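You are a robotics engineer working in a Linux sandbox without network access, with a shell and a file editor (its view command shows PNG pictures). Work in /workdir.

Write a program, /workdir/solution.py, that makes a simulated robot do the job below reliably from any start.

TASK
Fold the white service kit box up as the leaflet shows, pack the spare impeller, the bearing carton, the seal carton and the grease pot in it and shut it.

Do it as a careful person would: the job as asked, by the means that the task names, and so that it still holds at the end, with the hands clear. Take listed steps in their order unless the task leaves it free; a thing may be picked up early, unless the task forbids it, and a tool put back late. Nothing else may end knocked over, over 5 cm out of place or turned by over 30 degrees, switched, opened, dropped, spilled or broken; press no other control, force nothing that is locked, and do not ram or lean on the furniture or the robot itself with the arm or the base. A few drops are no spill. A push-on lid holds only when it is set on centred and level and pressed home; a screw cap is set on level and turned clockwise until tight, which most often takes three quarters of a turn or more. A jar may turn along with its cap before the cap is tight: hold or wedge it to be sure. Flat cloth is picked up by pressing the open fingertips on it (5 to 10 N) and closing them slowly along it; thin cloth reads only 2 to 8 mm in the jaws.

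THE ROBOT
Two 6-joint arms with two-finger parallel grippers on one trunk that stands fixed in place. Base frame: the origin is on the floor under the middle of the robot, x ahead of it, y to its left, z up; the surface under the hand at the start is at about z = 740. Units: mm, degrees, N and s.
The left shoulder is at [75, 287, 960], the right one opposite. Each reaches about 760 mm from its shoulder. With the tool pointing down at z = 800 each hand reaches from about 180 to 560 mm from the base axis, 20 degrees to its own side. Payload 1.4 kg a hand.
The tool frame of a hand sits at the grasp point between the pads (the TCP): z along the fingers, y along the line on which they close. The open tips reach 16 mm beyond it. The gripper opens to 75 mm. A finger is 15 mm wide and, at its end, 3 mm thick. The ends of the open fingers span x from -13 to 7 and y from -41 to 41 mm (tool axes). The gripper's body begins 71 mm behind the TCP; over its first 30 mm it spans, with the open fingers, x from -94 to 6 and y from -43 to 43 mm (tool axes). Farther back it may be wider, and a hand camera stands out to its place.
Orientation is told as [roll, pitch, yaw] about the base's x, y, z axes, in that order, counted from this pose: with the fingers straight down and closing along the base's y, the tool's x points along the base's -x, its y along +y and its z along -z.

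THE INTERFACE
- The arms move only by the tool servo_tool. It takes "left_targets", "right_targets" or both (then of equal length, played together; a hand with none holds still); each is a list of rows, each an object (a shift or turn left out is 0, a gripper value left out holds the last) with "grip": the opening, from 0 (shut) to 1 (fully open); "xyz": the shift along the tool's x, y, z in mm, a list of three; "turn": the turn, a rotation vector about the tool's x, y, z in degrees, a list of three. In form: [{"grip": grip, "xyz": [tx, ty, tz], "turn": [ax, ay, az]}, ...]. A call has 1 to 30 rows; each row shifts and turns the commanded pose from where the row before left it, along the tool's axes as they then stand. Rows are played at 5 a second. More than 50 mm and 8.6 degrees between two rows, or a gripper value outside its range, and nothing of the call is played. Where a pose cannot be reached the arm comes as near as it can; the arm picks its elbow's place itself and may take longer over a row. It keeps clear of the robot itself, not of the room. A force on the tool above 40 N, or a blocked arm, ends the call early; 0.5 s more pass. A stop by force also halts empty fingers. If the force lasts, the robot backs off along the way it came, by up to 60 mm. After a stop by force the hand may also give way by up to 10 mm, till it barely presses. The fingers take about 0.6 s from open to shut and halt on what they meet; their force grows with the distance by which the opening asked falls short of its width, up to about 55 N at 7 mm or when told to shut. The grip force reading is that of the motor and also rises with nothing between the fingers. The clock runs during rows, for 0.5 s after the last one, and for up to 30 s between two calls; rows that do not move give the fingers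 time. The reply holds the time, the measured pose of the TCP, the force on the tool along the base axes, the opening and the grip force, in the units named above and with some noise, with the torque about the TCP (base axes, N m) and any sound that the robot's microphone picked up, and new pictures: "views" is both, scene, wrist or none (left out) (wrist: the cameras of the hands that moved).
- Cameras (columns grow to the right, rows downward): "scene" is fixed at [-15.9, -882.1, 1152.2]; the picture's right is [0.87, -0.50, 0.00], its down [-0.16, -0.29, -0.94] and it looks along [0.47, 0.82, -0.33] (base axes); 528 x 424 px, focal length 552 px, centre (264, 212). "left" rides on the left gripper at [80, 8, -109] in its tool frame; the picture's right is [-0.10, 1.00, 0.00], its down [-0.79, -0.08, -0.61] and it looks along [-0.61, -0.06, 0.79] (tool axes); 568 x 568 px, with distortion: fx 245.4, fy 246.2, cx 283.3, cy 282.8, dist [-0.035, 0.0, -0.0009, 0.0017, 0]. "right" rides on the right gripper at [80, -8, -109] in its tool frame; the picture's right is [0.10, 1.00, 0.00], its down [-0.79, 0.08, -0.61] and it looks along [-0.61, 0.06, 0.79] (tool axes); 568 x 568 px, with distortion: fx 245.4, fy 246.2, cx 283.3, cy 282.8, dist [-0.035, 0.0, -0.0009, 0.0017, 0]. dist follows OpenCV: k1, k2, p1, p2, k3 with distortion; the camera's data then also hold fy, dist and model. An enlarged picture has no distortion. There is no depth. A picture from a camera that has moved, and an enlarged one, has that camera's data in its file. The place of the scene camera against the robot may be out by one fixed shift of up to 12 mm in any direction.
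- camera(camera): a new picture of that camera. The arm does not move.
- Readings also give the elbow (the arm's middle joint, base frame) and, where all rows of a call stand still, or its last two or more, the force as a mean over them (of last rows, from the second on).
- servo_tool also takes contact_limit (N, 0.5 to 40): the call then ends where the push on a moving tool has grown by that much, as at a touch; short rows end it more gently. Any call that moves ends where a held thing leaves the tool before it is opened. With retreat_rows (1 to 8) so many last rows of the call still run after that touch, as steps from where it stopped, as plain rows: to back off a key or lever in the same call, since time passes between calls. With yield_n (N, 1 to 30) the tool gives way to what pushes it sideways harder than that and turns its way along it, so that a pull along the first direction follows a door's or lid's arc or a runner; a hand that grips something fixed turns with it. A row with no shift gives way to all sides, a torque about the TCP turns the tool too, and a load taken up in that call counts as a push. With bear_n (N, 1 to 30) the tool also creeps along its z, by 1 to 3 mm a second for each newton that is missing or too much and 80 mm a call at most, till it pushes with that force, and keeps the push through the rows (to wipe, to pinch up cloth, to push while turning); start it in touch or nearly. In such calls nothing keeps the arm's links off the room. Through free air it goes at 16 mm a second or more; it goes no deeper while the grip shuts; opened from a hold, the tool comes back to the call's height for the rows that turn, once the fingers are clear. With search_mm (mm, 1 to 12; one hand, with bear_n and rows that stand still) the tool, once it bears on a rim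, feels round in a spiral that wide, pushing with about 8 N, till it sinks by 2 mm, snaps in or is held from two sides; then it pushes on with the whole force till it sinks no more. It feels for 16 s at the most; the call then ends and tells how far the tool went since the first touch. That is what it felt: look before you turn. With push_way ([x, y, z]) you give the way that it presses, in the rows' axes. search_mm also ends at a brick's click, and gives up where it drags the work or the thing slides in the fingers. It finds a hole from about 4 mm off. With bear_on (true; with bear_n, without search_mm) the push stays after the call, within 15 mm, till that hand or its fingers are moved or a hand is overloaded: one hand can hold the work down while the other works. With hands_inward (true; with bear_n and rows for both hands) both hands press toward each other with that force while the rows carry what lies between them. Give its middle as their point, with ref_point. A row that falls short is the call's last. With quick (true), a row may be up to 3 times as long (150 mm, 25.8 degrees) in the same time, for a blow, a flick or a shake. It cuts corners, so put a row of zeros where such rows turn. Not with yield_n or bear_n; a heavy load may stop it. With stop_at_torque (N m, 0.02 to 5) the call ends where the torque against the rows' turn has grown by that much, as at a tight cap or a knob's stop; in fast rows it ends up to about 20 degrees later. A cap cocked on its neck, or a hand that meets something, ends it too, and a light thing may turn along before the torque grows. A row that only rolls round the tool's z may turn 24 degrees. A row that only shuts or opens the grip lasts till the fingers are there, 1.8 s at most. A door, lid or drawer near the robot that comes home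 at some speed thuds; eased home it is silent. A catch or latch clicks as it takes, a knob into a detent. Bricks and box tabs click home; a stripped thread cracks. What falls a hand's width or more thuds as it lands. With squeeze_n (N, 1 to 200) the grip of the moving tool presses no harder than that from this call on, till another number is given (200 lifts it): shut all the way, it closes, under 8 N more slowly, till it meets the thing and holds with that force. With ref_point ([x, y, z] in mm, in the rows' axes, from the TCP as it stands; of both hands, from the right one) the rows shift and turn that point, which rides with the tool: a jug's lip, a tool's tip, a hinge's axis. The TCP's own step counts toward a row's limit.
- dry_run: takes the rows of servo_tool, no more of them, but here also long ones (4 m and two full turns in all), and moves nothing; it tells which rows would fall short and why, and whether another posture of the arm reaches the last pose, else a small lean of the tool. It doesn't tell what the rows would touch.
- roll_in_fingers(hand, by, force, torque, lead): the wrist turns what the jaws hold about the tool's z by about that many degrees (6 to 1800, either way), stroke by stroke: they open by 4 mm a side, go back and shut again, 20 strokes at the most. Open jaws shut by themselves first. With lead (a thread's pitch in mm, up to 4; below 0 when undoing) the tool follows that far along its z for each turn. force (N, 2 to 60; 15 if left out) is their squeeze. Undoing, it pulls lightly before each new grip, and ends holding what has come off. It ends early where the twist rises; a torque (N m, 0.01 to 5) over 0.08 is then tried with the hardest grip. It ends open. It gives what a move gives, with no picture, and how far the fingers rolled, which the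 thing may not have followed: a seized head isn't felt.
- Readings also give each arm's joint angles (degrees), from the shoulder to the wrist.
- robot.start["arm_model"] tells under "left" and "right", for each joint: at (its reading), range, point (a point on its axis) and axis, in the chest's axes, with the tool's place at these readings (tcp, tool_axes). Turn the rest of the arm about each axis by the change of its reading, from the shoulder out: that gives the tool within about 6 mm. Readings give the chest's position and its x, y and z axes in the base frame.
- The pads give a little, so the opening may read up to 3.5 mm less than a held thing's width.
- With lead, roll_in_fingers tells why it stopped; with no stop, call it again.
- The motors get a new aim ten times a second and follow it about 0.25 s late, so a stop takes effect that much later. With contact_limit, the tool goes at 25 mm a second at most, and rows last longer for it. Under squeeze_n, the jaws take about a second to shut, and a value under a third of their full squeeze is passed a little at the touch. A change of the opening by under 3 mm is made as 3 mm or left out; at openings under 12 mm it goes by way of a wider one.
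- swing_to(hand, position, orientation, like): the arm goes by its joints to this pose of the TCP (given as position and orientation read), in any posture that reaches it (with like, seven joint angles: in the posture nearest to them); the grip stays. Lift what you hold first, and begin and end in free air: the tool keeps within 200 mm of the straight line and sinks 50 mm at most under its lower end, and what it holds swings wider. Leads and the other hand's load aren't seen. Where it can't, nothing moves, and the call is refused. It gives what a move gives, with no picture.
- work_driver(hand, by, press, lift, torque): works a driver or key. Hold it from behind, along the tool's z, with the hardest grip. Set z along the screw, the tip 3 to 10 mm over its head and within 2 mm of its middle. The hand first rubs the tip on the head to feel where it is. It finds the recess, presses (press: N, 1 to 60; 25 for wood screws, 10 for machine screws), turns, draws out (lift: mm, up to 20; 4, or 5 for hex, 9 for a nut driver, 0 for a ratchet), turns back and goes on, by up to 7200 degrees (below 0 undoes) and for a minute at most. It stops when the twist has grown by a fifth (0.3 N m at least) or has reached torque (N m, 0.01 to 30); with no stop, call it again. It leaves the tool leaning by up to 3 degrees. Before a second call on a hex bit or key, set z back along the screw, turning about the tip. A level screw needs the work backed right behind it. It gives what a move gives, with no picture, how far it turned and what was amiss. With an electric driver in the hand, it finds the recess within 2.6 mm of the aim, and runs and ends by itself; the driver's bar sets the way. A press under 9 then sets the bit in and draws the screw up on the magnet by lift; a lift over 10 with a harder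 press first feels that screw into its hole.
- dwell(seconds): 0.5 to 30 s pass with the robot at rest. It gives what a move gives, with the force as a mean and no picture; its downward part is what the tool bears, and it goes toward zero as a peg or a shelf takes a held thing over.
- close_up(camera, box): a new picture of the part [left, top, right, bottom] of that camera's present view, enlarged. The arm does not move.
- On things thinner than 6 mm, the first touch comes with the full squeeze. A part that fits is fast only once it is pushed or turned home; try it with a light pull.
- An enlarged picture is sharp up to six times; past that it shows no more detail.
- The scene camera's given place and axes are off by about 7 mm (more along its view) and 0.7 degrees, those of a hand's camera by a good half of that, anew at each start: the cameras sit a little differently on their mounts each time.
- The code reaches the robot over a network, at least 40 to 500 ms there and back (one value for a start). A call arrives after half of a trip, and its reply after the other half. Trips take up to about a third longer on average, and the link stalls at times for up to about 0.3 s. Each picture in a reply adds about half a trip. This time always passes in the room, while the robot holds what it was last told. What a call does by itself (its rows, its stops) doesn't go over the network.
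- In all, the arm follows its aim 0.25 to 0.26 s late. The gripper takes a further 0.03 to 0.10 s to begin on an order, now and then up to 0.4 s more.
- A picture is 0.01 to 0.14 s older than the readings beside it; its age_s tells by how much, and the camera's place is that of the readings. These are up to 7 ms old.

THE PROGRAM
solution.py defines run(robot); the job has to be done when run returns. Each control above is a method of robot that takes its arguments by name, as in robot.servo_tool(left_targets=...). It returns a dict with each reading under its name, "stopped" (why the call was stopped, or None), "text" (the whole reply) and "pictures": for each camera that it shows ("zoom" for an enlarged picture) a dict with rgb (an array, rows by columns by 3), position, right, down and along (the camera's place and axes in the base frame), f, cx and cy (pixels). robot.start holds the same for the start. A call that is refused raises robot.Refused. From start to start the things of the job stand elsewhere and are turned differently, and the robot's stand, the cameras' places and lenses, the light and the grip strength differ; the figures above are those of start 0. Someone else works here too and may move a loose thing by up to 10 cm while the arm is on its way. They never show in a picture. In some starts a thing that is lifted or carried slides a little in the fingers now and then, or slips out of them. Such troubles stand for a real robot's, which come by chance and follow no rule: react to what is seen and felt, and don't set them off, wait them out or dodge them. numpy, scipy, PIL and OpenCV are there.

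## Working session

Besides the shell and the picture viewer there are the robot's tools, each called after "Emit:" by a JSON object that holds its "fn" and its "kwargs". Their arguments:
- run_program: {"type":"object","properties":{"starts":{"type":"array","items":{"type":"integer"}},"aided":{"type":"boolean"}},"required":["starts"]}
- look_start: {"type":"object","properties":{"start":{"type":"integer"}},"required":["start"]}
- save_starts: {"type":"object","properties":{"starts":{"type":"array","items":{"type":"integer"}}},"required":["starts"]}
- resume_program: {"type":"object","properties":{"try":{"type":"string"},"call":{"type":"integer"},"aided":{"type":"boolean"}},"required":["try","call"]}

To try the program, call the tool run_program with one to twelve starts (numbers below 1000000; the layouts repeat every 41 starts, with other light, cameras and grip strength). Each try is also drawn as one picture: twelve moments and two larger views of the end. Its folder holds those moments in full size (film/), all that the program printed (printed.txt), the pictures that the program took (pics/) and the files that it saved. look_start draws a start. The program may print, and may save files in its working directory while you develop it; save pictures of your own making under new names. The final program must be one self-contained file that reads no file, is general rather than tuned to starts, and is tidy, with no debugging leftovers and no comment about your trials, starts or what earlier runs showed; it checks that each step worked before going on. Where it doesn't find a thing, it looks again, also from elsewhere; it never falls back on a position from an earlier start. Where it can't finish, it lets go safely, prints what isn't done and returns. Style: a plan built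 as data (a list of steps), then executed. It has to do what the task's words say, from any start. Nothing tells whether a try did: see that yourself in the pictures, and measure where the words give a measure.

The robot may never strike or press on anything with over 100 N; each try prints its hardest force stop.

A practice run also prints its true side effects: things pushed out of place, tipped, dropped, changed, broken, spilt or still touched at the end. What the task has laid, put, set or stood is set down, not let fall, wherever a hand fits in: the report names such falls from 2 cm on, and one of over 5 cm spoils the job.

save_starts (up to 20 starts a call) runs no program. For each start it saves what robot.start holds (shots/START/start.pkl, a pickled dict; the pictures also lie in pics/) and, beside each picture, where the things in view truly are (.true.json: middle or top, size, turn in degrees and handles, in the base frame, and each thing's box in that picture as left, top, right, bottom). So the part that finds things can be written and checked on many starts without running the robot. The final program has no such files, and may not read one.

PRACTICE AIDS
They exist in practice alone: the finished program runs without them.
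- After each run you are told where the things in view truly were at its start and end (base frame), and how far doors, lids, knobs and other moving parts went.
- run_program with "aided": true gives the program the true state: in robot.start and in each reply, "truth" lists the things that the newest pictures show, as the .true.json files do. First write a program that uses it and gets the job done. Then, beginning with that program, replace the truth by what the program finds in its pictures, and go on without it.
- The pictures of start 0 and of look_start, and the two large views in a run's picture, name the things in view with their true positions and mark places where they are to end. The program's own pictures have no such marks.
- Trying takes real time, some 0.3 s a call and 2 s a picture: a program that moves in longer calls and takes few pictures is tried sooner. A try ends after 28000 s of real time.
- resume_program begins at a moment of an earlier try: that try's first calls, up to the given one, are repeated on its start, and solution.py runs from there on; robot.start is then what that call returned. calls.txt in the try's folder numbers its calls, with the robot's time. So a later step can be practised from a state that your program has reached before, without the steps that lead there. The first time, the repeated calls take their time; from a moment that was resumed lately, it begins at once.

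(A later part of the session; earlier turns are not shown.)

View /workdir/view/scenes0.png

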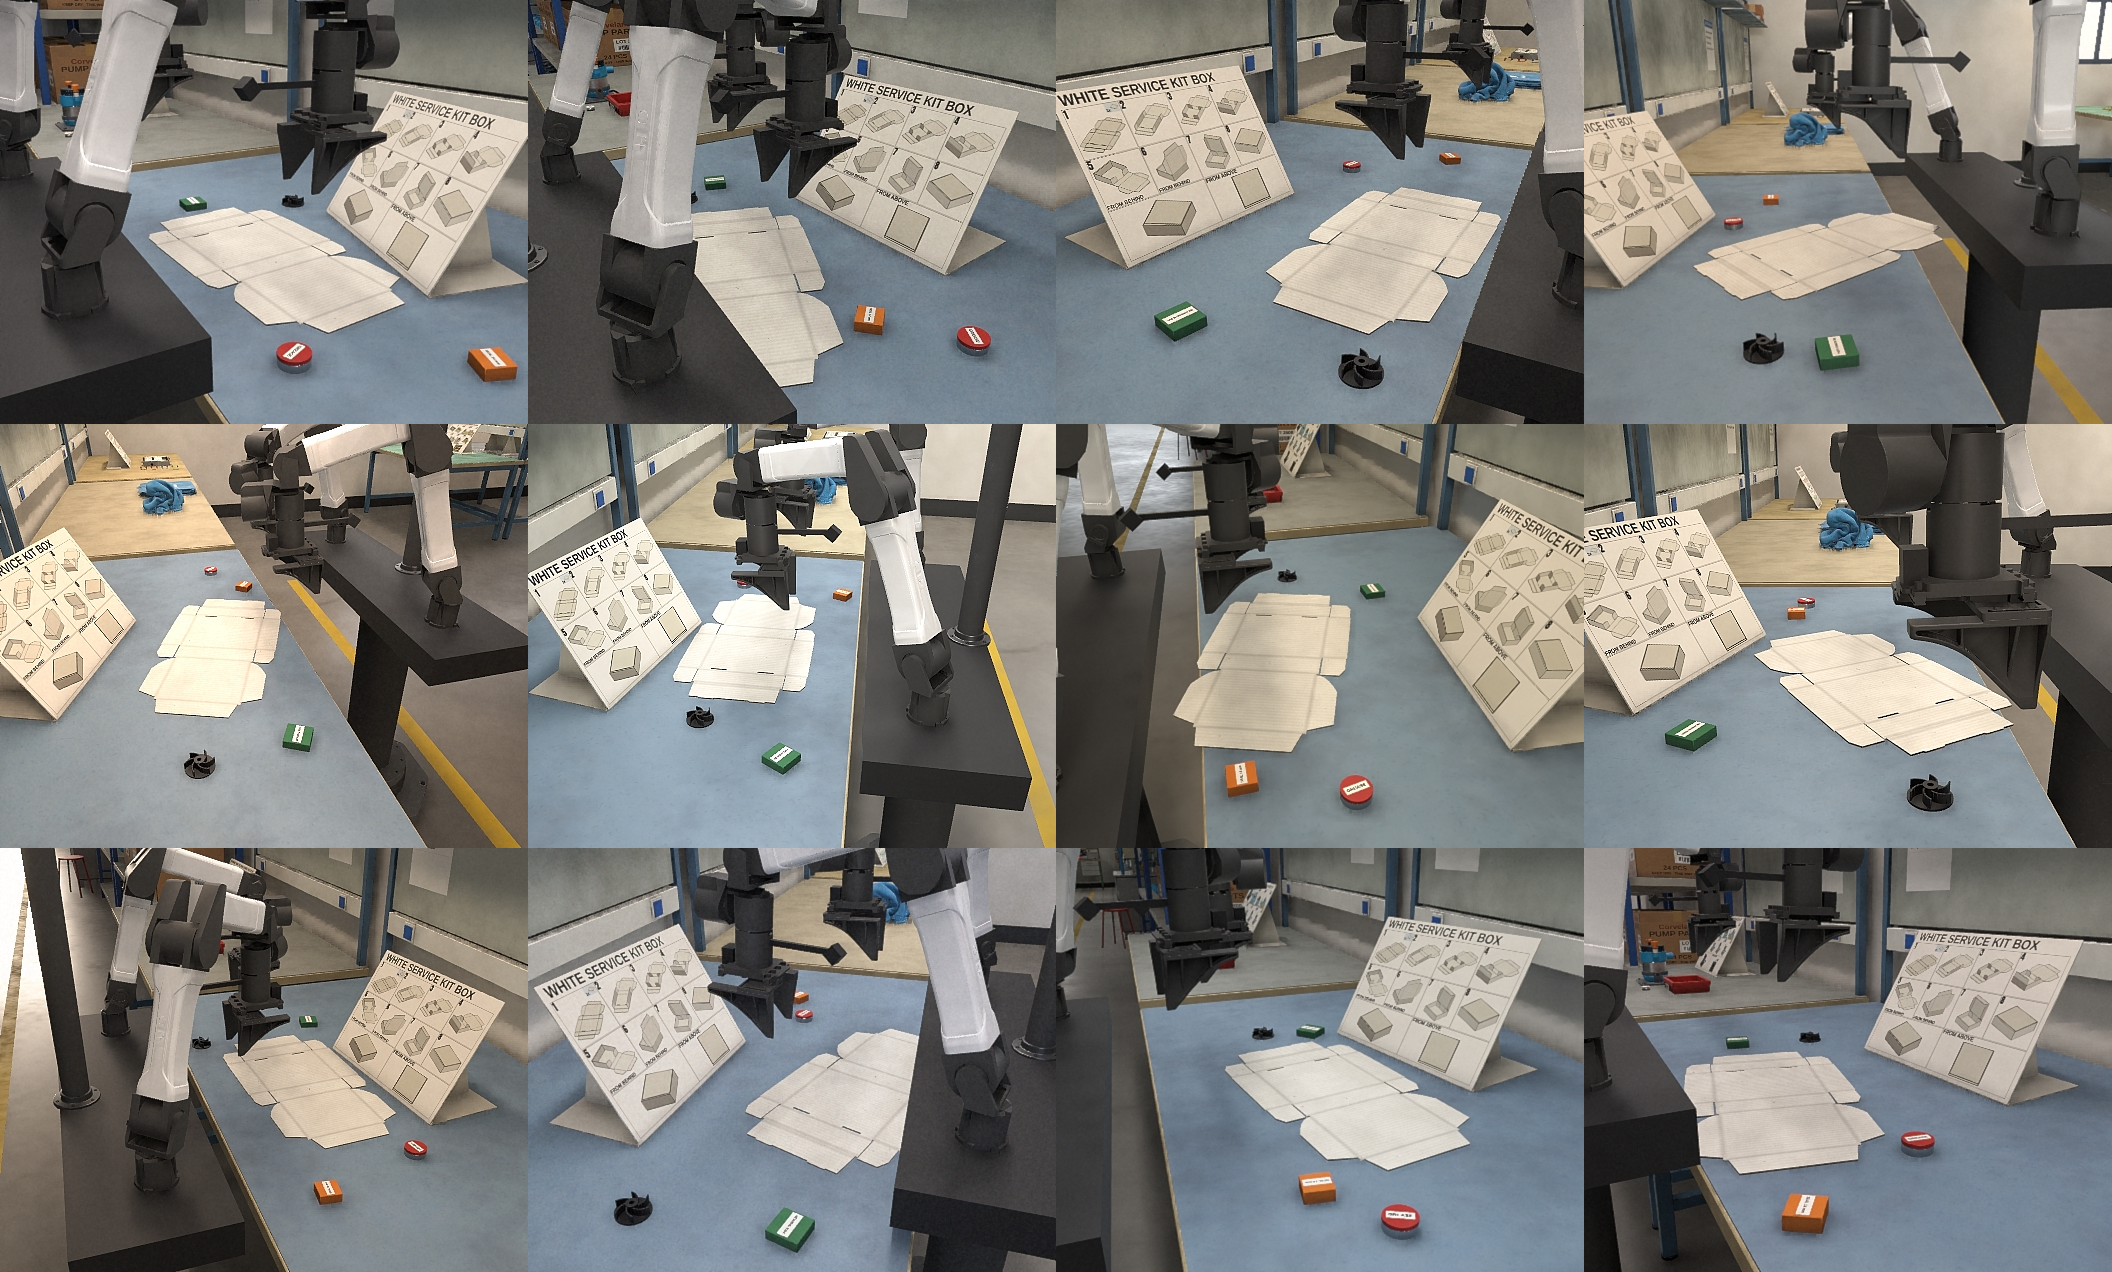

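```bash
cd /workdir; cat > solution.py <<'EOF'
import numpy as np
from PIL import Image
def run(robot):
    print([k for k in robot.start.keys()])
    print([k for k in dir(robot) if not k.startswith('_')])
    r=robot.close_up(camera='scene', box=[0,60,250,270]); print(r['text'])
    for b in ([0,85,100,165],[70,75,170,155],[130,70,230,150],[20,140,120,220],[80,125,180,205],[140,110,240,190],[50,180,150,260],[140,150,240,230]):
        r=robot.close_up(camera='scene', box=b)
    print({k:(v if k!='rgb' else v.shape) for k,v in r['pictures']['zoom'].items()})
    print(r.keys())
    for t in robot.start.get('truth',[]): print(t)
EOF
```

```text
(no output)
```

Emit:
{"fn": "run_program", "kwargs": {"starts": [2], "aided": true}}

```text
start 2: the program ran to its end; ended at 4 s after 9 calls; force stops 0; side effects: none; picture: runs/003_start2/film.png
truly, at the start (base frame, mm): white service kit box middle [347.0, -36.0, 741.0], turned -4.0 degrees; spare impeller middle [278.0, 384.0, 749.0], turned 178.0 degrees; white service kit box inside top [348.0, -34.0, 743.0], turned -4.0 degrees; bearing carton middle [529.0, 403.0, 748.0], turned 71.0 degrees; seal carton middle [370.0, -483.0, 749.0], turned 127.0 degrees; grease pot middle [576.0, -304.0, 749.0], turned -108.0 degrees; white service kit box back wall middle [355.0, 76.0, 741.0], turned to -0.0 degrees (shut 90.0, open 0.0); white service kit box lid middle [363.0, 183.0, 741.0], turned to 0.0 degrees (shut 90.0, open 0.0); white service kit box left back ear middle [234.0, 84.0, 741.0], turned to 0.0 degrees (shut 90.0, open 0.0); white service kit box left lid wing middle [251.0, 194.0, 741.0], turned to 0.0 degrees (shut 90.0, open 0.0); white service kit box right lid wing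 middle [475.0, 178.0, 741.0], turned to 0.0 degrees (shut 90.0, open 0.0); white service kit box left side middle [226.0, -28.0, 741.0], turned to 0.0 degrees (shut 90.0, open 0.0); white service kit box right back ear middle [477.0, 67.0, 741.0], turned to 0.0 degrees (shut 90.0, open 0.0); white service kit box lid flap middle [370.0, 285.0, 741.0], turned to 0.0 degrees (shut 90.0, open 0.0); white service kit box right side middle [469.0, -45.0, 741.0], turned to 0.0 degrees (shut 90.0, open 0.0); white service kit box front wall middle [340.0, -148.0, 741.0], turned to -0.0 degrees (shut 90.0, open 0.0)
truly, at the end (base frame, mm): white service kit box middle [347.0, -36.0, 741.0], turned -4.0 degrees; spare impeller middle [278.0, 384.0, 749.0], turned 178.0 degrees; white service kit box inside top [348.0, -34.0, 743.0], turned -4.0 degrees; bearing carton middle [529.0, 403.0, 748.0], turned 71.0 degrees; seal carton middle [370.0, -483.0, 749.0], turned 127.0 degrees; grease pot middle [576.0, -304.0, 749.0], turned -108.0 degrees; white service kit box back wall middle [355.0, 76.0, 741.0], turned to -0.0 degrees (shut 90.0, open 0.0); white service kit box lid middle [363.0, 183.0, 741.0], turned to 0.0 degrees (shut 90.0, open 0.0); white service kit box left back ear middle [234.0, 84.0, 741.0], turned to 0.0 degrees (shut 90.0, open 0.0); white service kit box left lid wing middle [251.0, 194.0, 741.0], turned to 0.0 degrees (shut 90.0, open 0.0); white service kit box right lid wing middle [475.0, 178.0, 741.0], turned to 0.0 degrees (shut 90.0, open 0.0); white service kit box left side middle [226.0, -28.0, 741.0], turned to 0.0 degrees (shut 90.0, open 0.0); white service kit box lid flap middle [370.0, 285.0, 741.0], turned to 0.0 degrees (shut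 90.0, open 0.0); white service kit box right back ear middle [477.0, 67.0, 741.0], turned to 0.0 degrees (shut 90.0, open 0.0); white service kit box right side middle [469.0, -45.0, 741.0], turned to 0.0 degrees (shut 90.0, open 0.0); white service kit box front wall middle [340.0, -148.0, 741.0], turned to -0.0 degrees (shut 90.0, open 0.0)
truly, parts that move: white service kit box back wall turns from 90 (shut) to 0 (open) degrees: -0 at the start, -0 to -0 on the way, -0 at the end; white service kit box lid turns from 90 (shut) to 0 (open) degrees: 0 at the start, 0 to 0 on the way, 0 at the end; white service kit box left back ear turns from 90 (shut) to 0 (open) degrees: 0 at the start, 0 to 0 on the way, 0 at the end; white service kit box left lid wing turns from 90 (shut) to 0 (open) degrees: 0 at the start, 0 to 0 on the way, 0 at the end; white service kit box right lid wing turns from 90 (shut) to 0 (open) degrees: 0 at the start, 0 to 0 on the way, 0 at the end; white service kit box left side turns from 90 (shut) to 0 (open) degrees: 0 at the start, 0 to 0 on the way, 0 at the end; white service kit box right back ear turns from 90 (shut) to 0 (open) degrees: 0 at the start, 0 to 0 on the way, 0 at the end; white service kit box lid flap turns from 90 (shut) to 0 (open) degrees: 0 at the start, 0 to 0 on the way, 0 at the end
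': [529.0, 403.0, 748.0], 'size': [50.0, 50.0, 17.0], 'yaw': 71.0, 'tilt': 0, 'foot_top_z': [740.0, 757.0]}
{'name': 'seal carton', 'centre': [370.0, -483.0, 749.0], 'size': [42.0, 42.0, 19.0], 'yaw': 127.0, 'tilt': 0, 'foot_top_z': [740.0, 759.0]}
{'name': 'grease pot', 'centre': [576.0, -304.0, 749.0], 'size': [45.0, 45.0, 18.0], 'yaw': -108.0, 'tilt': 0, 'foot_top_z': [740.0, 758.0]}
{'name': 'white service kit box back wall', 'centre': [355.0, 76.0, 741.0], 'moves': 'turns', 'axis': [1.0, -0.07, 0.0], 'pivot': [354.0, 50.0, 741.0], 'now': -0.0, 'shut_open': [90.0, 0.0]}
{'name': 'white service kit box lid', 'centre': [363.0, 183.0, 741.0], 'moves': 'turns', 'axis': [1.0, -0.07, 0.0], 'pivot': [357.0, 101.0, 741.0], 'now': 0.0, 'shut_open': [90.0, 0.0]}
{'name': 'white service kit box left back ear', 'centre': [234.0, 84.0, 741.0], 'handles': [[245.0, 105.0, 741.0]], 'moves': 'turns', 'axis': [1.0, -0.07, 0.0], 'pivot': [231.0, 55.0, 741.0], 'now': 0.0, 'shut_open': [90.0, 0.0]}
{'name': 'white service kit box left lid wing', 'centre': [251.0, 194.0, 741.0], 'handles': [[237.0, 207.0, 741.0]], 'moves': 'turns', 'axis': [0.07, 1.0, 0.0], 'pivot': [271.0, 189.0, 741.0], 'now': 0.0, 'shut_open': [90.0, 0.0]}
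{'name': 'white service kit box right lid wing', 'centre': [475.0, 178.0, 741.0], 'handles': [[490.0, 189.0, 741.0]], 'moves': 'turns', 'axis': [-0.07, -1.0, 0.0], 'pivot': [455.0, 176.0, 741.0], 'now': 0.0, 'shut_open': [90.0, 0.0]}
{'name': 'white service kit box left side', 'centre': [226.0, -28.0, 741.0], 'moves': 'turns', 'axis': [0.07, 1.0, 0.0], 'pivot': [251.0, -29.0, 741.0], 'now': 0.0, 'shut_open': [90.0, 0.0]}
{'name': 'white service kit box right back ear', 'centre': [477.0, 67.0, 741.0], 'handles': [[474.0, 89.0, 741.0]], 'moves': 'turns', 'axis': [1.0, -0.07, 0.0], 'pivot': [476.0, 38.0, 741.0], 'now': 0.0, 'shut_open': [90.0, 0.0]}
{'name': 'white service kit box lid flap', 'centre': [370.0, 285.0, 741.0], 'handles': [[371.0, 299.0, 741.0]], 'moves': 'turns', 'axis': [1.0, -0.07, 0.0], 'pivot': [368.0, 264.0, 741.0], 'now': 0.0, 'shut_open': [90.0, 0.0]}
{'name': 'white service kit box right side', 'centre': [469.0, -45.0, 741.0], 'moves': 'turns', 'axis': [-0.07, -1.0, 0.0], 'pivot': [444.0, -43.0, 741.0], 'now': 0.0, 'shut_open': [90.0, 0.0]}
{'name': 'white service kit box front wall', 'centre': [340.0, -148.0, 741.0], 'moves': 'turns', 'axis': [-1.0, 0.07, 0.0], 'pivot': [341.0, -123.0, 741.0], 'now': -0.0, 'shut_open': [90.0, 0.0]}
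```

```bash
cd /workdir; ls runs/003_start2 runs/003_start2/*/; head -c 2500 runs/003_start2/printed.txt; cat runs/003_start2/calls.txt; python3 -c "
from PIL import Image
import glob
f=sorted(glob.glob('runs/003_start2/pics/*zoom*.png'))
print([Image.open(x).size for x in f])
W=Image.new('RGB',(3*640,3*520))
for i,x in enumerate(f):
    im=Image.open(x); im.thumbnail((640,520)); W.paste(im,(640*(i%3),520*(i//3)))
W.save('view/leaf.png')
"
```

```text
runs/003_start2:
calls.txt
film
film.png
pics
printed.txt
solution.py

runs/003_start2/film/:
00_0s.png
01_0s.png
02_0s.png
03_0s.png
04_0s.png
05_0s.png
06_4s.png
07_4s.png
08_4s.png
09_4s.png
10_4s.png
11_4s.png

runs/003_start2/pics/:
000_left.json
000_left.png
000_right.json
000_right.png
000_scene.json
000_scene.png
001_zoom.json
001_zoom.png
002_zoom.json
002_zoom.png
003_zoom.json
003_zoom.png
004_zoom.json
004_zoom.png
005_zoom.json
005_zoom.png
006_zoom.json
006_zoom.png
007_zoom.json
007_zoom.png
008_zoom.json
008_zoom.png
009_zoom.json
009_zoom.png
['stopped', 'text', 'time', 'left_position', 'left_orientation', 'left_wrist_force', 'left_ft_torque', 'left_gripper_width', 'left_finger_force', 'left_joint angles', 'left_elbow', 'right_position', 'right_orientation', 'right_wrist_force', 'right_ft_torque', 'right_gripper_width', 'right_finger_force', 'right_joint angles', 'right_elbow', 'chest position', 'chest axes', 'truth', 'pictures', 'arm_model']
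['Refused', 'start']
2.02 times; it has an f, cx and cy of its own
{'position': array([ 112. ,  842.2, 1161.9]), 'right': array([-0.9057, -0.4239,  0.    ]), 'down': array([-0.1654,  0.3534, -0.9207]), 'along': array([ 0.3903, -0.8339, -0.3902]), 'f': 2732.8, 'cx': 654.7, 'cy': 328.2, 'age_s': 0.105, 'rgb': (424, 528, 3)}
dict_keys(['stopped', 'text', '5.28 times; it has an f, cx and cy of its own', 'truth', 'pictures'])
{'name': 'white service kit box', 'centre': [347.0, -36.0, 741.0], 'size': [193.0, 173.0, 3.0], 'yaw': -4.0, 'tilt': 0, 'foot_top_z': [740.0, 743.0]}
{'name': 'spare impeller', 'centre': [278.0, 384.0, 749.0], 'size': [54.0, 54.0, 18.0], 'yaw': 178.0, 'tilt': 0, 'foot_top_z': [740.0, 758.0]}
{'name': 'white service kit box inside', 'top': [348.0, -34.0, 743.0], 'size': [166.0, 136.0], 'yaw': -4.0}
{'name': 'bearing carton', 'centre': [529.0, 403.0, 748.0], 'size': [50.0, 50.0, 17.0], 'yaw': 71.0, 'tilt': 0, 'foot_top_z': [740.0, 757.0]}
{'name': 'seal carton', 'centre': [370.0, -483.0, 749.0], 'size': [42.0, 42.0, 19.0], 'yaw': 127.0, 'tilt': 0, 'foot_top_z': [740.0, 759.0]}
{'name': 'grease pot', 'centre': [576.0, -304.0, 749.0], 'size': [45.0, 45.0, 18.0], 'yaw': -108.0, 'tilt': 0, 'foot_top_z': [740.0, 758.0]}
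{'name': 'white service kit box back wall', 'centre': [355.0, 76.0, 741.0], 'moves': 'turns', 'axis': [1.0, -0.07, 0.0], 'pivot': [354.0, 50.0, 741.0], 'now': -0.0, 'shut_open': [90.0, 0.0]}
{'name': 'white service kit box lid', 'centre': [363.0, 183.0, 741.0], 'moves': 'turns', 'axis': [1.0, -0.07, 0.0], 'pivot': [357.0, 101.0, 741.0], 'now': 0.0, 'shut_open': [90.0, 0.0]}
{'name': 'white service kit box left back ear', 'centre': [234.0, 84.0, 741.0], 'handles': [[245.0, 105.0, 741.0]], 'moves': 'turns', 'axis': [1.0, -0.07, 0.0], 'pivot': [231.0, 55.0, 741.0], 'now': 0.0, 'shut_open': [90.0, 0.0]}
{'name': 'white service kit box left lid wing', 'centre': [251.0, 194.0, 741.0], 'handles': [[237.0, 207.0, 741.0]], 'moves': 'turns', 'axis': [0.07, 1.0, 0.0], 'pivot': [271.0, 189.0, 741.0], 'now': 0.0, 'shut_open': [90.0, 0.0]}
{'na1 0.2 s close_up
2 0.6 s close_up
3 1.0 s close_up
4 1.4 s close_up
5 1.9 s close_up
6 2.3 s close_up
7 2.7 s close_up
8 3.1 s close_up
9 3.5 s close_up
[(528, 424), (528, 424), (528, 424), (528, 424), (528, 424), (528, 424), (528, 424), (528, 424), (528, 424)]
```

View /workdir/view/leaf.png

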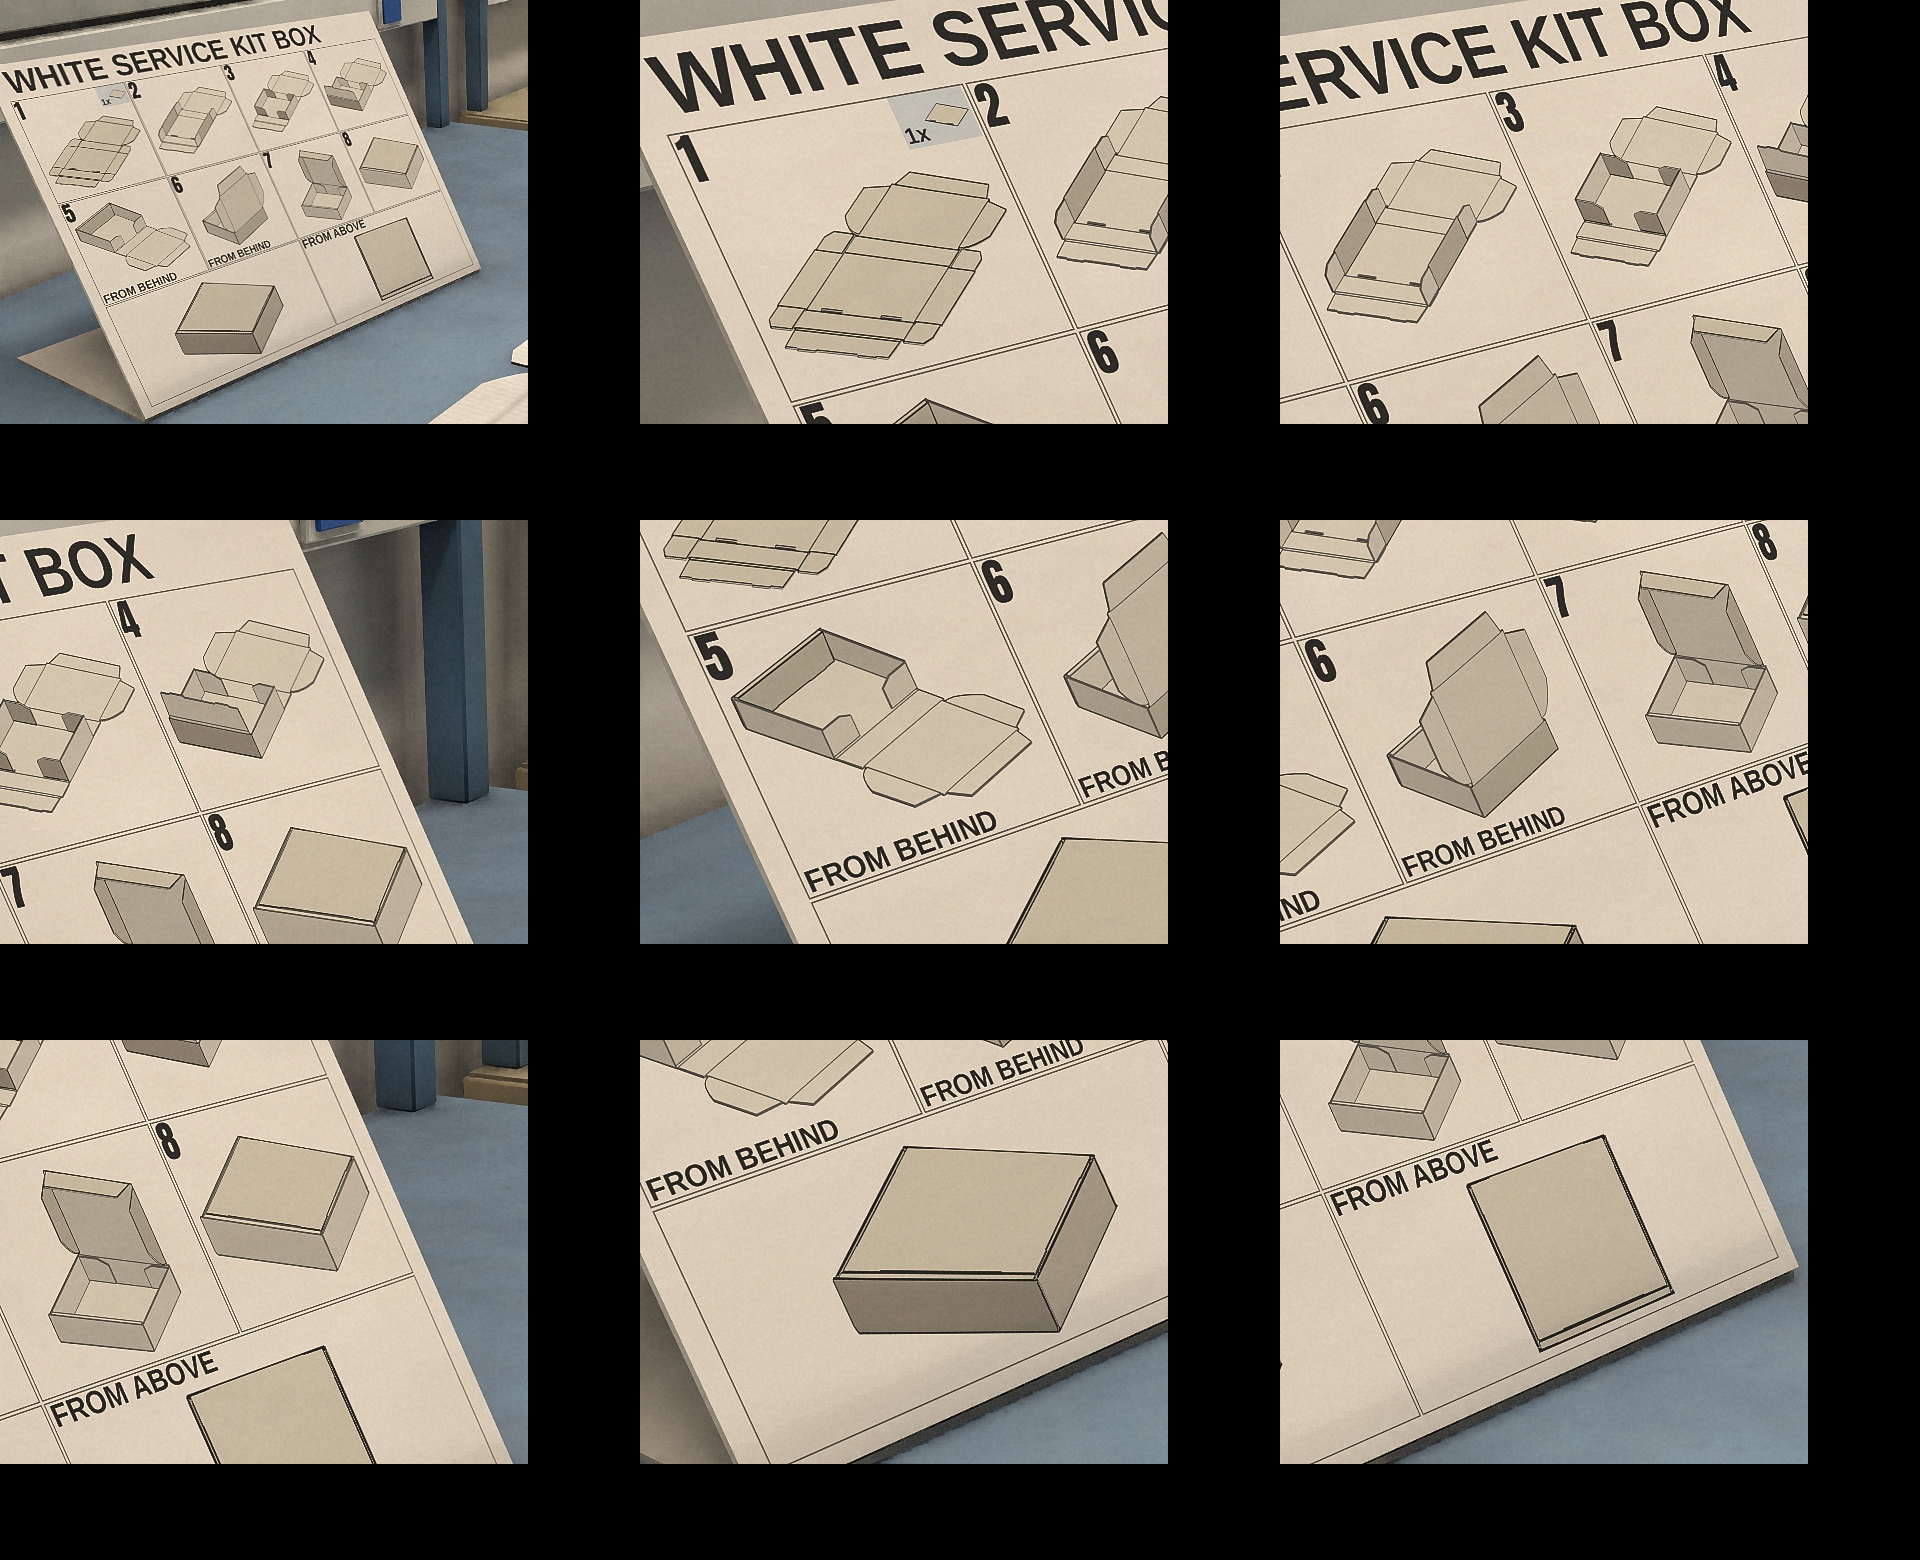

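```bash
cd /workdir; cat > geo.py <<'EOF'
import pickle,json,numpy as np,collections
acc=collections.defaultdict(lambda: collections.defaultdict(list))
extra={}
for i in range(40):
    th={}
    for c in ['scene','left','right']:
        for t in json.load(open(f'shots/{i}/pics/000_{c}.true.json'))['things']:
            th.setdefault(t['name'],t)
    b=th['white service kit box']
    # precise yaw from lid flap & front wall
    c=np.array(b['centre'])
    far=th.get('white service kit box lid flap') or th.get('white service kit box lid')
    if far is None: continue
    d=np.array(far['centre'])-c; ya=np.arctan2(d[1],d[0])-np.pi/2
    R=np.array([[np.cos(ya),-np.sin(ya),0],[np.sin(ya),np.cos(ya),0],[0,0,1]])
    for n,t in th.items():
        if not n.startswith('white'): continue
        n=n[22:]
        for k in ('centre','pivot','top'):
            if k in t: acc[n][k].append(R.T@(np.array(t[k])-c))
        if 'handles' in t: acc[n]['h'].append(R.T@(np.array(t['handles'][0])-c))
        if 'axis' in t: acc[n]['axis'].append(R.T@np.array(t['axis']))
        extra[n]=t.get('shut_open')
for n,d in acc.items():
    print(n,extra[n],{k:(np.round(np.mean(v,0),1).tolist(),len(v)) for k,v in d.items()})
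EOF
python3 geo.py
```

```text
 None {'centre': ([0.0, 0.0, 0.0], 38)}
inside None {'top': ([0.0, 1.5, 2.0], 38)}
right lid wing [90.0, 0.0] {'centre': ([111.8, 222.5, 0.0], 30), 'pivot': ([92.0, 219.3, 0.0], 30), 'h': ([127.1, 234.4, 0.0], 30), 'axis': ([0.0, -1.0, 0.0], 30)}
lid [90.0, 0.0] {'centre': ([0.1, 219.3, 0.0], 33), 'pivot': ([0.0, 137.5, 0.0], 33), 'axis': ([1.0, -0.0, 0.0], 33)}
lid flap [90.0, 0.0] {'centre': ([0.0, 321.7, 0.0], 30), 'pivot': ([0.0, 300.6, 0.0], 30), 'h': ([-0.1, 335.6, 0.0], 30), 'axis': ([1.0, 0.0, 0.0], 30)}
right back ear [90.0, 0.0] {'centre': ([122.0, 111.7, 0.0], 24), 'pivot': ([122.8, 83.1, 0.0], 24), 'h': ([117.8, 133.6, 0.0], 24), 'axis': ([1.0, 0.0, 0.0], 24)}
right front ear [90.0, 0.0] {'centre': ([122.1, -112.4, 0.0], 31), 'pivot': ([122.8, -83.2, 0.0], 31), 'h': ([117.8, -135.2, 0.0], 31), 'axis': ([-1.0, -0.0, 0.0], 31)}
back wall [90.0, 0.0] {'centre': ([-0.0, 112.2, 0.0], 33), 'pivot': ([-0.0, 86.5, 0.0], 33), 'axis': ([1.0, -0.0, 0.0], 33)}
right side [90.0, 0.0] {'centre': ([122.1, -0.1, 0.0], 26), 'pivot': ([96.5, -0.2, 0.0], 26), 'axis': ([0.0, -1.0, 0.0], 26)}
left lid wing [90.0, 0.0] {'centre': ([-111.8, 222.5, 0.0], 27), 'pivot': ([-91.9, 219.3, 0.0], 27), 'h': ([-127.0, 234.4, 0.0], 27), 'axis': ([0.0, 1.0, 0.0], 27)}
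front wall [90.0, 0.0] {'centre': ([0.0, -112.4, 0.0], 33), 'pivot': ([0.0, -86.8, 0.0], 33), 'axis': ([-1.0, -0.0, 0.0], 33)}
wall top [90.0, 0.0] {'centre': ([-0.0, -141.2, 0.0], 28), 'pivot': ([-0.0, -137.7, 0.0], 28), 'axis': ([-1.0, 0.0, 0.0], 28)}
inner wall [90.0, 0.0] {'centre': ([0.0, -169.6, 0.0], 27), 'pivot': ([-0.1, -144.5, 0.0], 27), 'h': ([-0.0, -186.8, 0.0], 27), 'axis': ([-1.0, 0.0, 0.0], 27)}
left back ear [90.0, 0.0] {'centre': ([-121.9, 111.7, 0.0], 16), 'pivot': ([-122.7, 83.1, 0.0], 16), 'h': ([-111.8, 133.6, 0.0], 16), 'axis': ([1.0, 0.0, 0.0], 16)}
left front ear [90.0, 0.0] {'centre': ([-121.8, -112.6, 0.0], 13), 'pivot': ([-122.6, -83.4, 0.0], 13), 'h': ([-111.5, -135.3, 0.0], 13), 'axis': ([-1.0, -0.0, 0.0], 13)}
left side [90.0, 0.0] {'centre': ([-122.0, -0.1, 0.0], 12), 'pivot': ([-96.5, 0.0, 0.0], 12), 'axis': ([-0.0, 1.0, 0.0], 12)}
```

View /workdir/runs/003_start2/film.png

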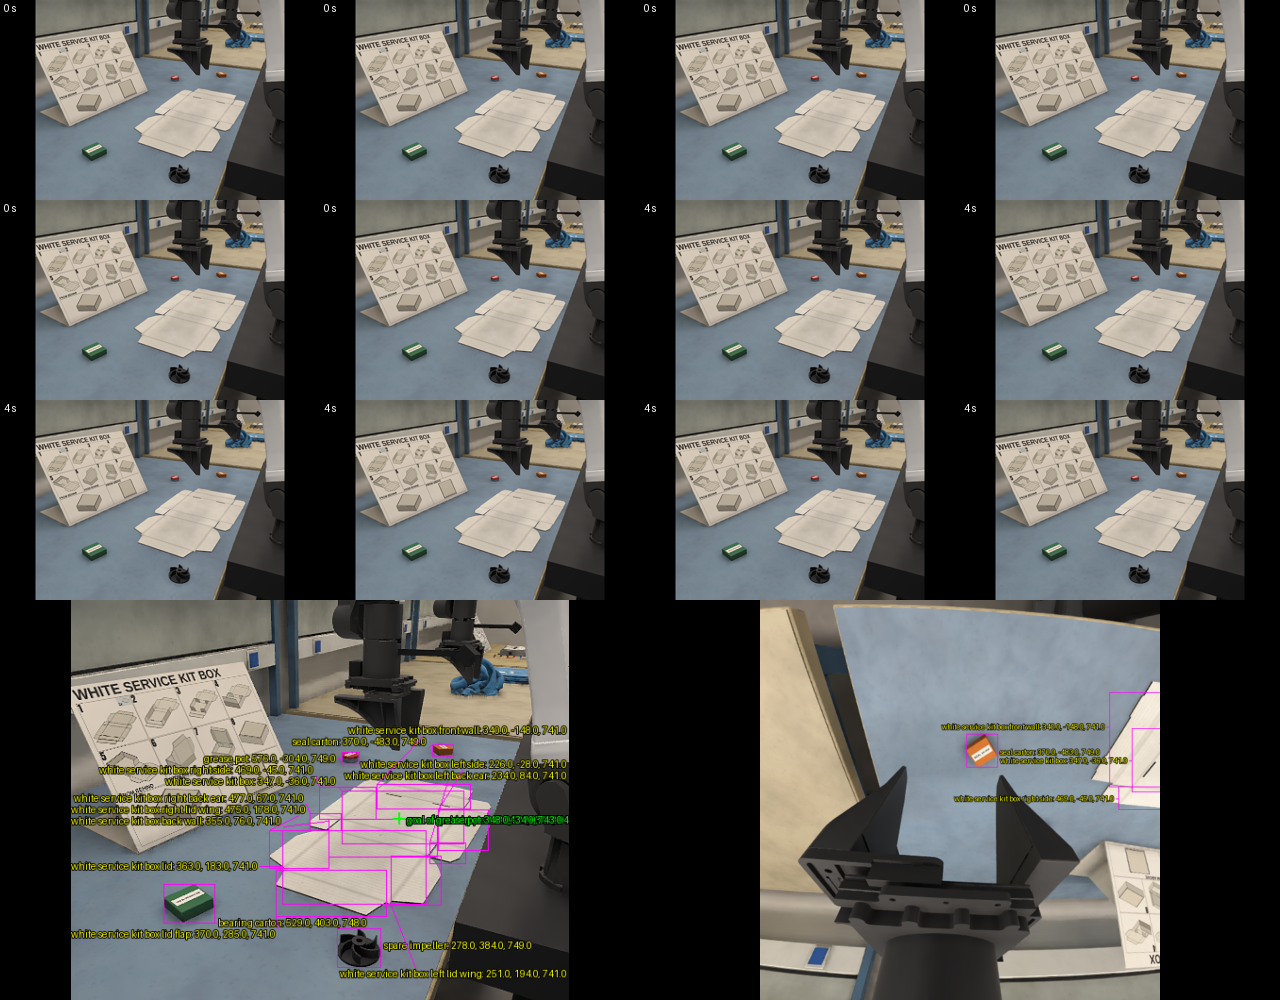

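```bash
cd /workdir; mkdir -p dev
cat > dev/e1.py <<'EOF'
import numpy as np, pickle, os, sys, time
from scipy.spatial.transform import Rotation as Ro
R0=np.diag([-1.,1,-1])
def rpy(r): return Ro.from_euler('xyz',r,degrees=True).as_matrix()@R0
def run(robot):
    log=[]
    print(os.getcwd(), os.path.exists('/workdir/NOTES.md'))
    st=robot.start
    cmd={h:(np.array(st[h+'_position']),rpy(st[h+'_orientation'])) for h in ('left','right')}
    def go(h,p,R,views='none',grip=None,pad=2,**kw):
        p0,Ra=cmd[h]; p=np.array(p,float)
        rv=Ro.from_matrix(Ra.T@R).as_rotvec()
        n=max(1,int(np.ceil(max(np.linalg.norm(p-p0)/30,np.degrees(np.linalg.norm(rv))/8))))
        rows=[];Rc=Ra
        for i in range(n):
            rows.append({'xyz':(Rc.T@(p-p0)/n).tolist(),'turn':np.degrees(rv/n).tolist()})
            Rc=Rc@Ro.from_rotvec(rv/n).as_matrix()
        if grip is not None: rows[0]['grip']=grip
        rows+= [{'xyz':[0,0,0]}]*pad
        t=time.time()
        r=robot.servo_tool(**{h+'_targets':rows},views=views,**kw)
        cmd[h]=(p,R)
        e=np.array(r[h+'_position'])-p; er=np.degrees(Ro.from_matrix(rpy(r[h+'_orientation'])@R.T).as_rotvec())
        print(h,p,'err',e.round(1),er.round(1),'F',r[h+'_wrist_force'],r['stopped'],r['time'],round(time.time()-t,1))
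        log.append((h,p,R,r))
        return r
    r=go('left',[300,350,950],rpy([0,0,0]))
    print(r['text'])
    for k in range(3): go('left',[300,350,950],rpy([0,0,0]))
    for k in range(6): go('right',[379+k*1.0,-255,950],rpy([0,0,0]))
    for k in range(4): go('right',[384,-255,950-k*1.0],rpy([0,0,0]))
    for p,o in [([400,-60,950],[0,20,0]),([400,-60,900],[0,20,0]),([350,-200,860],[0,20,0]),([350,60,860],[0,20,0]),([430,0,830],[0,0,0]),([430,0,830],[0,0,80]),([430,0,830],[0,0,-60]),([430,0,830],[30,0,0]),([430,0,830],[-30,0,0]),([430,0,830],[0,-30,0]),([500,-100,830],[0,0,0]),([300,-100,830],[0,0,0])]:
        r=go('right',p,rpy(o),views='wrist')
    r=go('right',[300,-100,830],rpy([0,0,0]),grip=0,views='both',pad=5)
    print(robot.dry_run(right_targets=[{'xyz':[-500,0,0]}])['text'])
    pickle.dump((st,log),open('log.pkl','wb'))
EOF
cp dev/e1.py solution.py
```

```text
(no output)
```

Emit:
{"fn": "run_program", "kwargs": {"starts": [0], "aided": true}}

```text
start 0: the program ran to its end; ended at 55 s after 28 calls; force stops 0; side effects: none; picture: runs/004_start0/film.png
truly, at the start (base frame, mm): white service kit box middle [428.0, 18.0, 741.0], turned -175.0 degrees; spare impeller middle [639.0, 179.0, 749.0], turned 109.0 degrees; white service kit box inside top [428.0, 16.0, 743.0], turned -175.0 degrees; bearing carton middle [424.0, 270.0, 748.0], turned -92.0 degrees; seal carton middle [508.0, -498.0, 749.0], turned -111.0 degrees; grease pot middle [302.0, -366.0, 749.0], turned -155.0 degrees; white service kit box right lid wing middle [334.0, -213.0, 741.0], turned to 0.0 degrees (shut 90.0, open 0.0); white service kit box lid middle [446.0, -201.0, 741.0], turned to 0.0 degrees (shut 90.0, open 0.0); white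 service kit box lid flap middle [454.0, -303.0, 741.0], turned to 0.0 degrees (shut 90.0, open 0.0); white service kit box right back ear middle [315.0, -104.0, 741.0], turned to 0.0 degrees (shut 90.0, open 0.0); white service kit box right front ear middle [297.0, 120.0, 741.0], turned to -0.0 degrees (shut 90.0, open 0.0); white service kit box back wall middle [437.0, -94.0, 741.0], turned to -0.0 degrees (shut 90.0, open 0.0); white service kit box right side middle [306.0, 8.0, 741.0], turned to 0.0 degrees (shut 90.0, open 0.0); white service kit box left lid wing middle [557.0, -195.0, 741.0], turned to 0.0 degrees (shut 90.0, open 0.0); white service kit box front wall middle [419.0, 130.0, 741.0], turned to -0.0 degrees (shut 90.0, open 0.0); white service kit box wall top middle [416.0, 158.0, 741.0], turned to -0.0 degrees (shut 90.0, open 0.0)
truly, at the end (base frame, mm): white service kit box middle [428.0, 18.0, 741.0], turned -175.0 degrees; spare impeller middle [639.0, 179.0, 749.0], turned 109.0 degrees; white service kit box inside top [428.0, 16.0, 743.0], turned -175.0 degrees; bearing carton middle [424.0, 270.0, 748.0], turned -92.0 degrees; seal carton middle [508.0, -498.0, 749.0], turned -111.0 degrees; grease pot middle [302.0, -366.0, 749.0], turned -155.0 degrees; white service kit box right lid wing middle [334.0, -213.0, 741.0], turned to 0.0 degrees (shut 90.0, open 0.0); white service kit box right back ear middle [315.0, -104.0, 741.0], turned to 0.0 degrees (shut 90.0, open 0.0); white service kit box lid middle [446.0, -201.0, 741.0], turned to 0.0 degrees (shut 90.0, open 0.0); white service kit box back wall middle [437.0, -94.0, 741.0], turned to -0.0 degrees (shut 90.0, open 0.0); white service kit box lid flap middle [454.0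, -303.0, 741.0], turned to 0.0 degrees (shut 90.0, open 0.0); white service kit box right side middle [306.0, 8.0, 741.0], turned to 0.0 degrees (shut 90.0, open 0.0); white service kit box left lid wing middle [557.0, -195.0, 741.0], turned to 0.0 degrees (shut 90.0, open 0.0); white service kit box left back ear middle [558.0, -84.0, 741.0], turned to 0.0 degrees (shut 90.0, open 0.0); white service kit box inner wall middle [414.0, 187.0, 741.0], turned to -0.0 degrees (shut 90.0, open 0.0); white service kit box wall top middle [416.0, 158.0, 741.0], turned to -0.0 degrees (shut 90.0, open 0.0)
truly, parts that move: white service kit box right lid wing turns from 90 (shut) to 0 (open) degrees: 0 at the start, 0 to 0 on the way, 0 at the end; white service kit box lid turns from 90 (shut) to 0 (open) degrees: 0 at the start, 0 to 0 on the way, 0 at the end; white service kit box lid flap turns from 90 (shut) to 0 (open) degrees: 0 at the start, 0 to 0 on the way, 0 at the end; white service kit box right back ear turns from 90 (shut) to 0 (open) degrees: 0 at the start, 0 to 0 on the way, 0 at the end; white service kit box right front ear turns from 90 (shut) to 0 (open) degrees: -0 at the start, -0 to -0 on the way, -0 at the end; white service kit box back wall turns from 90 (shut) to 0 (open) degrees: -0 at the start, -0 to -0 on the way, -0 at the end; white service kit box right side turns from 90 (shut) to 0 (open) degrees: 0 at the start, 0 to 0 on the way, 0 at the end; white service kit box left lid wing turns from 90 (shut) to 0 (open) degrees: 0 at the start, 0 to 0 on the way, 0 at the end
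, -0.2] None 6.8 1.0
right [ 379. -255.  950.] err [-0.1 -1.4 -0.4] [-0.8 -0.1  0.3] F [0.3, 0.0, -0.7] None 8.1 1.0
right [ 380. -255.  950.] err [-1.1 -1.4 -0.4] [-0.8 -0.1  0.3] F [-0.6, 0.1, -0.4] None 9.4 0.8
right [ 381. -255.  950.] err [-2.1 -1.4 -0.4] [-0.8 -0.1  0.3] F [-1.7, 0.3, -0.5] None 10.7 0.9
right [ 382. -255.  950.] err [-3.1 -1.4 -0.4] [-0.8 -0.1  0.3] F [-1.7, -0.9, -1.4] None 12.0 0.9
right [ 383. -255.  950.] err [-3.7 -1.3 -0.1] [-0.8 -0.1  0.3] F [-2.4, -0.1, -0.5] None 13.3 0.7
right [ 384. -255.  950.] err [-2.4 -1.   1.1] [-0.7 -0.5  0.3] F [-3.5, -0.4, -0.7] None 14.6 0.9
right [ 384. -255.  950.] err [-2.3 -1.   1.2] [-0.7 -0.5  0.3] F [-2.9, -0.2, -0.3] None 15.9 0.7
right [ 384. -255.  949.] err [-2.  -1.2  2.2] [-0.7 -0.6  0.3] F [-1.7, 0.1, -0.6] None 17.2 0.9
right [ 384. -255.  948.] err [-1.8 -1.4  3.2] [-0.7 -0.6  0.2] F [-1.5, 0.3, -0.7] None 18.6 0.9
right [ 384. -255.  947.] err [-1.6 -1.2  4.1] [-0.7 -0.6  0.3] F [-1.3, -1.1, 0.1] None 19.9 0.7
right [400. -60. 950.] err [  -8.8 -104.9    0.4] [ -0.2 -12.2   1.1] F [-2.7, -0.6, -1.4] None 21.4 1.9
right [400. -60. 900.] err [   1.9 -101.9    6.1] [ -0.4 -11.7   0.7] F [0.3, -0.7, 0.7] None 23.0 1.7
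right [ 350. -200.  860.] err [  7.3 -96.4 -16.4] [ 0.4 -9.1 -0.8] F [3.0, 0.2, -0.1] None 25.4 2.6
right [350.  60. 860.] err [   9.8 -102.1   -6.3] [  0.1 -11.8   1. ] F [-2.1, -2.1, -0.4] None 28.4 2.5
right [430.   0. 830.] err [  9.8 -97.6  -6.3] [-0.  -8.7 -0.4] F [2.0, 2.2, 0.0] None 30.5 2.3
right [430.   0. 830.] err [   9.4 -102.    -6. ] [-0.1 -8.6 -1. ] F [1.7, 0.4, 0.5] None 34.0 3.3
right [430.   0. 830.] err [   9.8 -100.5   -4.3] [-1.3 -9.2  1.4] F [1.8, 1.9, -1.2] None 38.8 4.5
right [430.   0. 830.] err [  11.9 -100.4    8.8] [ -0.7 -11.4  -0.7] F [-2.9, 0.1, -0.3] None 41.8 2.7
right [430.   0. 830.] err [ 11.8 -99.4   9.1] [  1.5 -10.3   0.1] F [-3.0, -3.0, 0.3] None 44.6 2.3
right [430.   0. 830.] err [ 10.9 -99.7  -3.8] [-1.1 -9.4 -0.6] F [1.1, 1.0, -1.3] None 47.0 2.1
right [ 500. -100.  830.] err [  12.3 -102.1   25.5] [ -0.5 -11.8  -1.2] F [-4.5, 0.2, 0.2] None 49.2 1.9
right [ 300. -100.  830.] err [  14.2 -101.3  -21.6] [-0.1 -9.1  0.3] F [2.5, 0.6, -0.9] None 51.9 2.4
right [ 300. -100.  830.] err [  14.2 -101.   -22.1] [ 0.  -9.3  0.3] F [2.3, 0.6, -0.6] None 54.3 2.2
right hand would fall short: row 1 (row 1: the arm can't take that pose from this posture; short by 245.0 mm and 0.0 degrees; no clear posture reaches the last pose from here)
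```

```bash
cd /workdir; head -22 runs/004_start0/printed.txt; ls runs/004_start0 . ; python3 -c "
import pickle,glob
st,log=pickle.load(open(glob.glob('runs/004_start0/**/log.pkl',recursive=True)[0],'rb'))
print(log[14][3]['text']); print(log[14][3].keys())
"
```

```text
/workdir/runs/004_start0 True
left [300. 350. 950.] err [-1.9 -0.3  2.1] [0.5 0.5 0.8] F [-1.2, -0.4, 0.5] None 2.8 1.6
time: 2.8
left_position: [298.1, 349.7, 952.1]
left_orientation: [0.5, 0.5, 0.8]
left_wrist_force: [-1.2, -0.4, 0.5]
left_mean force: [-0.56, 0.08, -0.13]
left_ft_torque: [0.01, 0.0, 0.02]
left_gripper_width: 75.1
left_finger_force: 0.0
left_joint angles: [-9.8, 3.9, 0.0, 107.0, 69.5, 90.6, -9.0]
left_elbow: [97.1, 305.9, 1222.8]
right_position: [379.1, -255.8, 949.8]
right_orientation: [-0.9, -0.1, 0.5]
right_wrist_force: [0.4, -0.3, -0.4]
right_mean force: [0.05, -0.13, 0.25]
right_ft_torque: [0.02, 0.01, -0.01]
right_gripper_width: 75.1
right_finger_force: 0.1
right_joint angles: [7.4, 20.9, 0.0, 86.7, 72.4, 90.9, 6.9]
right_elbow: [172.9, -285.2, 1206.9]
left joints allow a turn about the tool's z of: [110.0, -130.0]
.:
dev
geo.py
pics
runs
shots
solution.py
start0
view

runs/004_start0:
calls.txt
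film
film.png
log.pkl
pics
printed.txt
solution.py
time: 21.4
left_position: [299.0, 350.2, 952.0]
left_orientation: [0.5, 0.3, 0.8]
left_wrist_force: [-0.9, -1.0, 0.5]
left_ft_torque: [0.01, 0.03, -0.02]
left_gripper_width: 75.1
left_finger_force: 0.0
left_joint angles: [-9.9, 4.0, 0.0, 106.9, 69.4, 90.5, -9.1]
left_elbow: [97.9, 307.0, 1222.9]
right_position: [391.2, -164.9, 950.4]
right_orientation: [-0.3, 7.8, 1.0]
right_wrist_force: [-2.7, -0.6, -1.4]
right_ft_torque: [0.02, -0.05, 0.03]
right_gripper_width: 75.1
right_finger_force: 0.0
right_joint angles: [19.0, 36.8, 0.0, 64.4, 86.3, 87.9, 17.8]
right_elbow: [227.9, -242.0, 1170.8]
right hand out of reach, approached as far as the arm can: row 4 (row 4: joint 4 at its end (1 is at the shoulder); short by 18.0 mm and 2.0 degrees)
right joints allow a turn about the tool's z of: [100.0, -140.0]
chest position: [-0.1, -0.0, 960.1]
chest axes: [[1.0, 0.0, 0.0], [0.0, 1.0, 0.0], [0.0, 0.0, 1.0]]
dict_keys(['stopped', 'text', 'time', 'left_position', 'left_orientation', 'left_wrist_force', 'left_ft_torque', 'left_gripper_width', 'left_finger_force', 'left_joint angles', 'left_elbow', 'right_position', 'right_orientation', 'right_wrist_force', 'right_ft_torque', 'right_gripper_width', 'right_finger_force', 'right_joint angles', 'right_elbow', 'right hand out of reach, approached as far as the arm can', "right joints allow a turn about the tool's z of", 'chest position', 'chest axes', 'truth', 'pictures'])
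```

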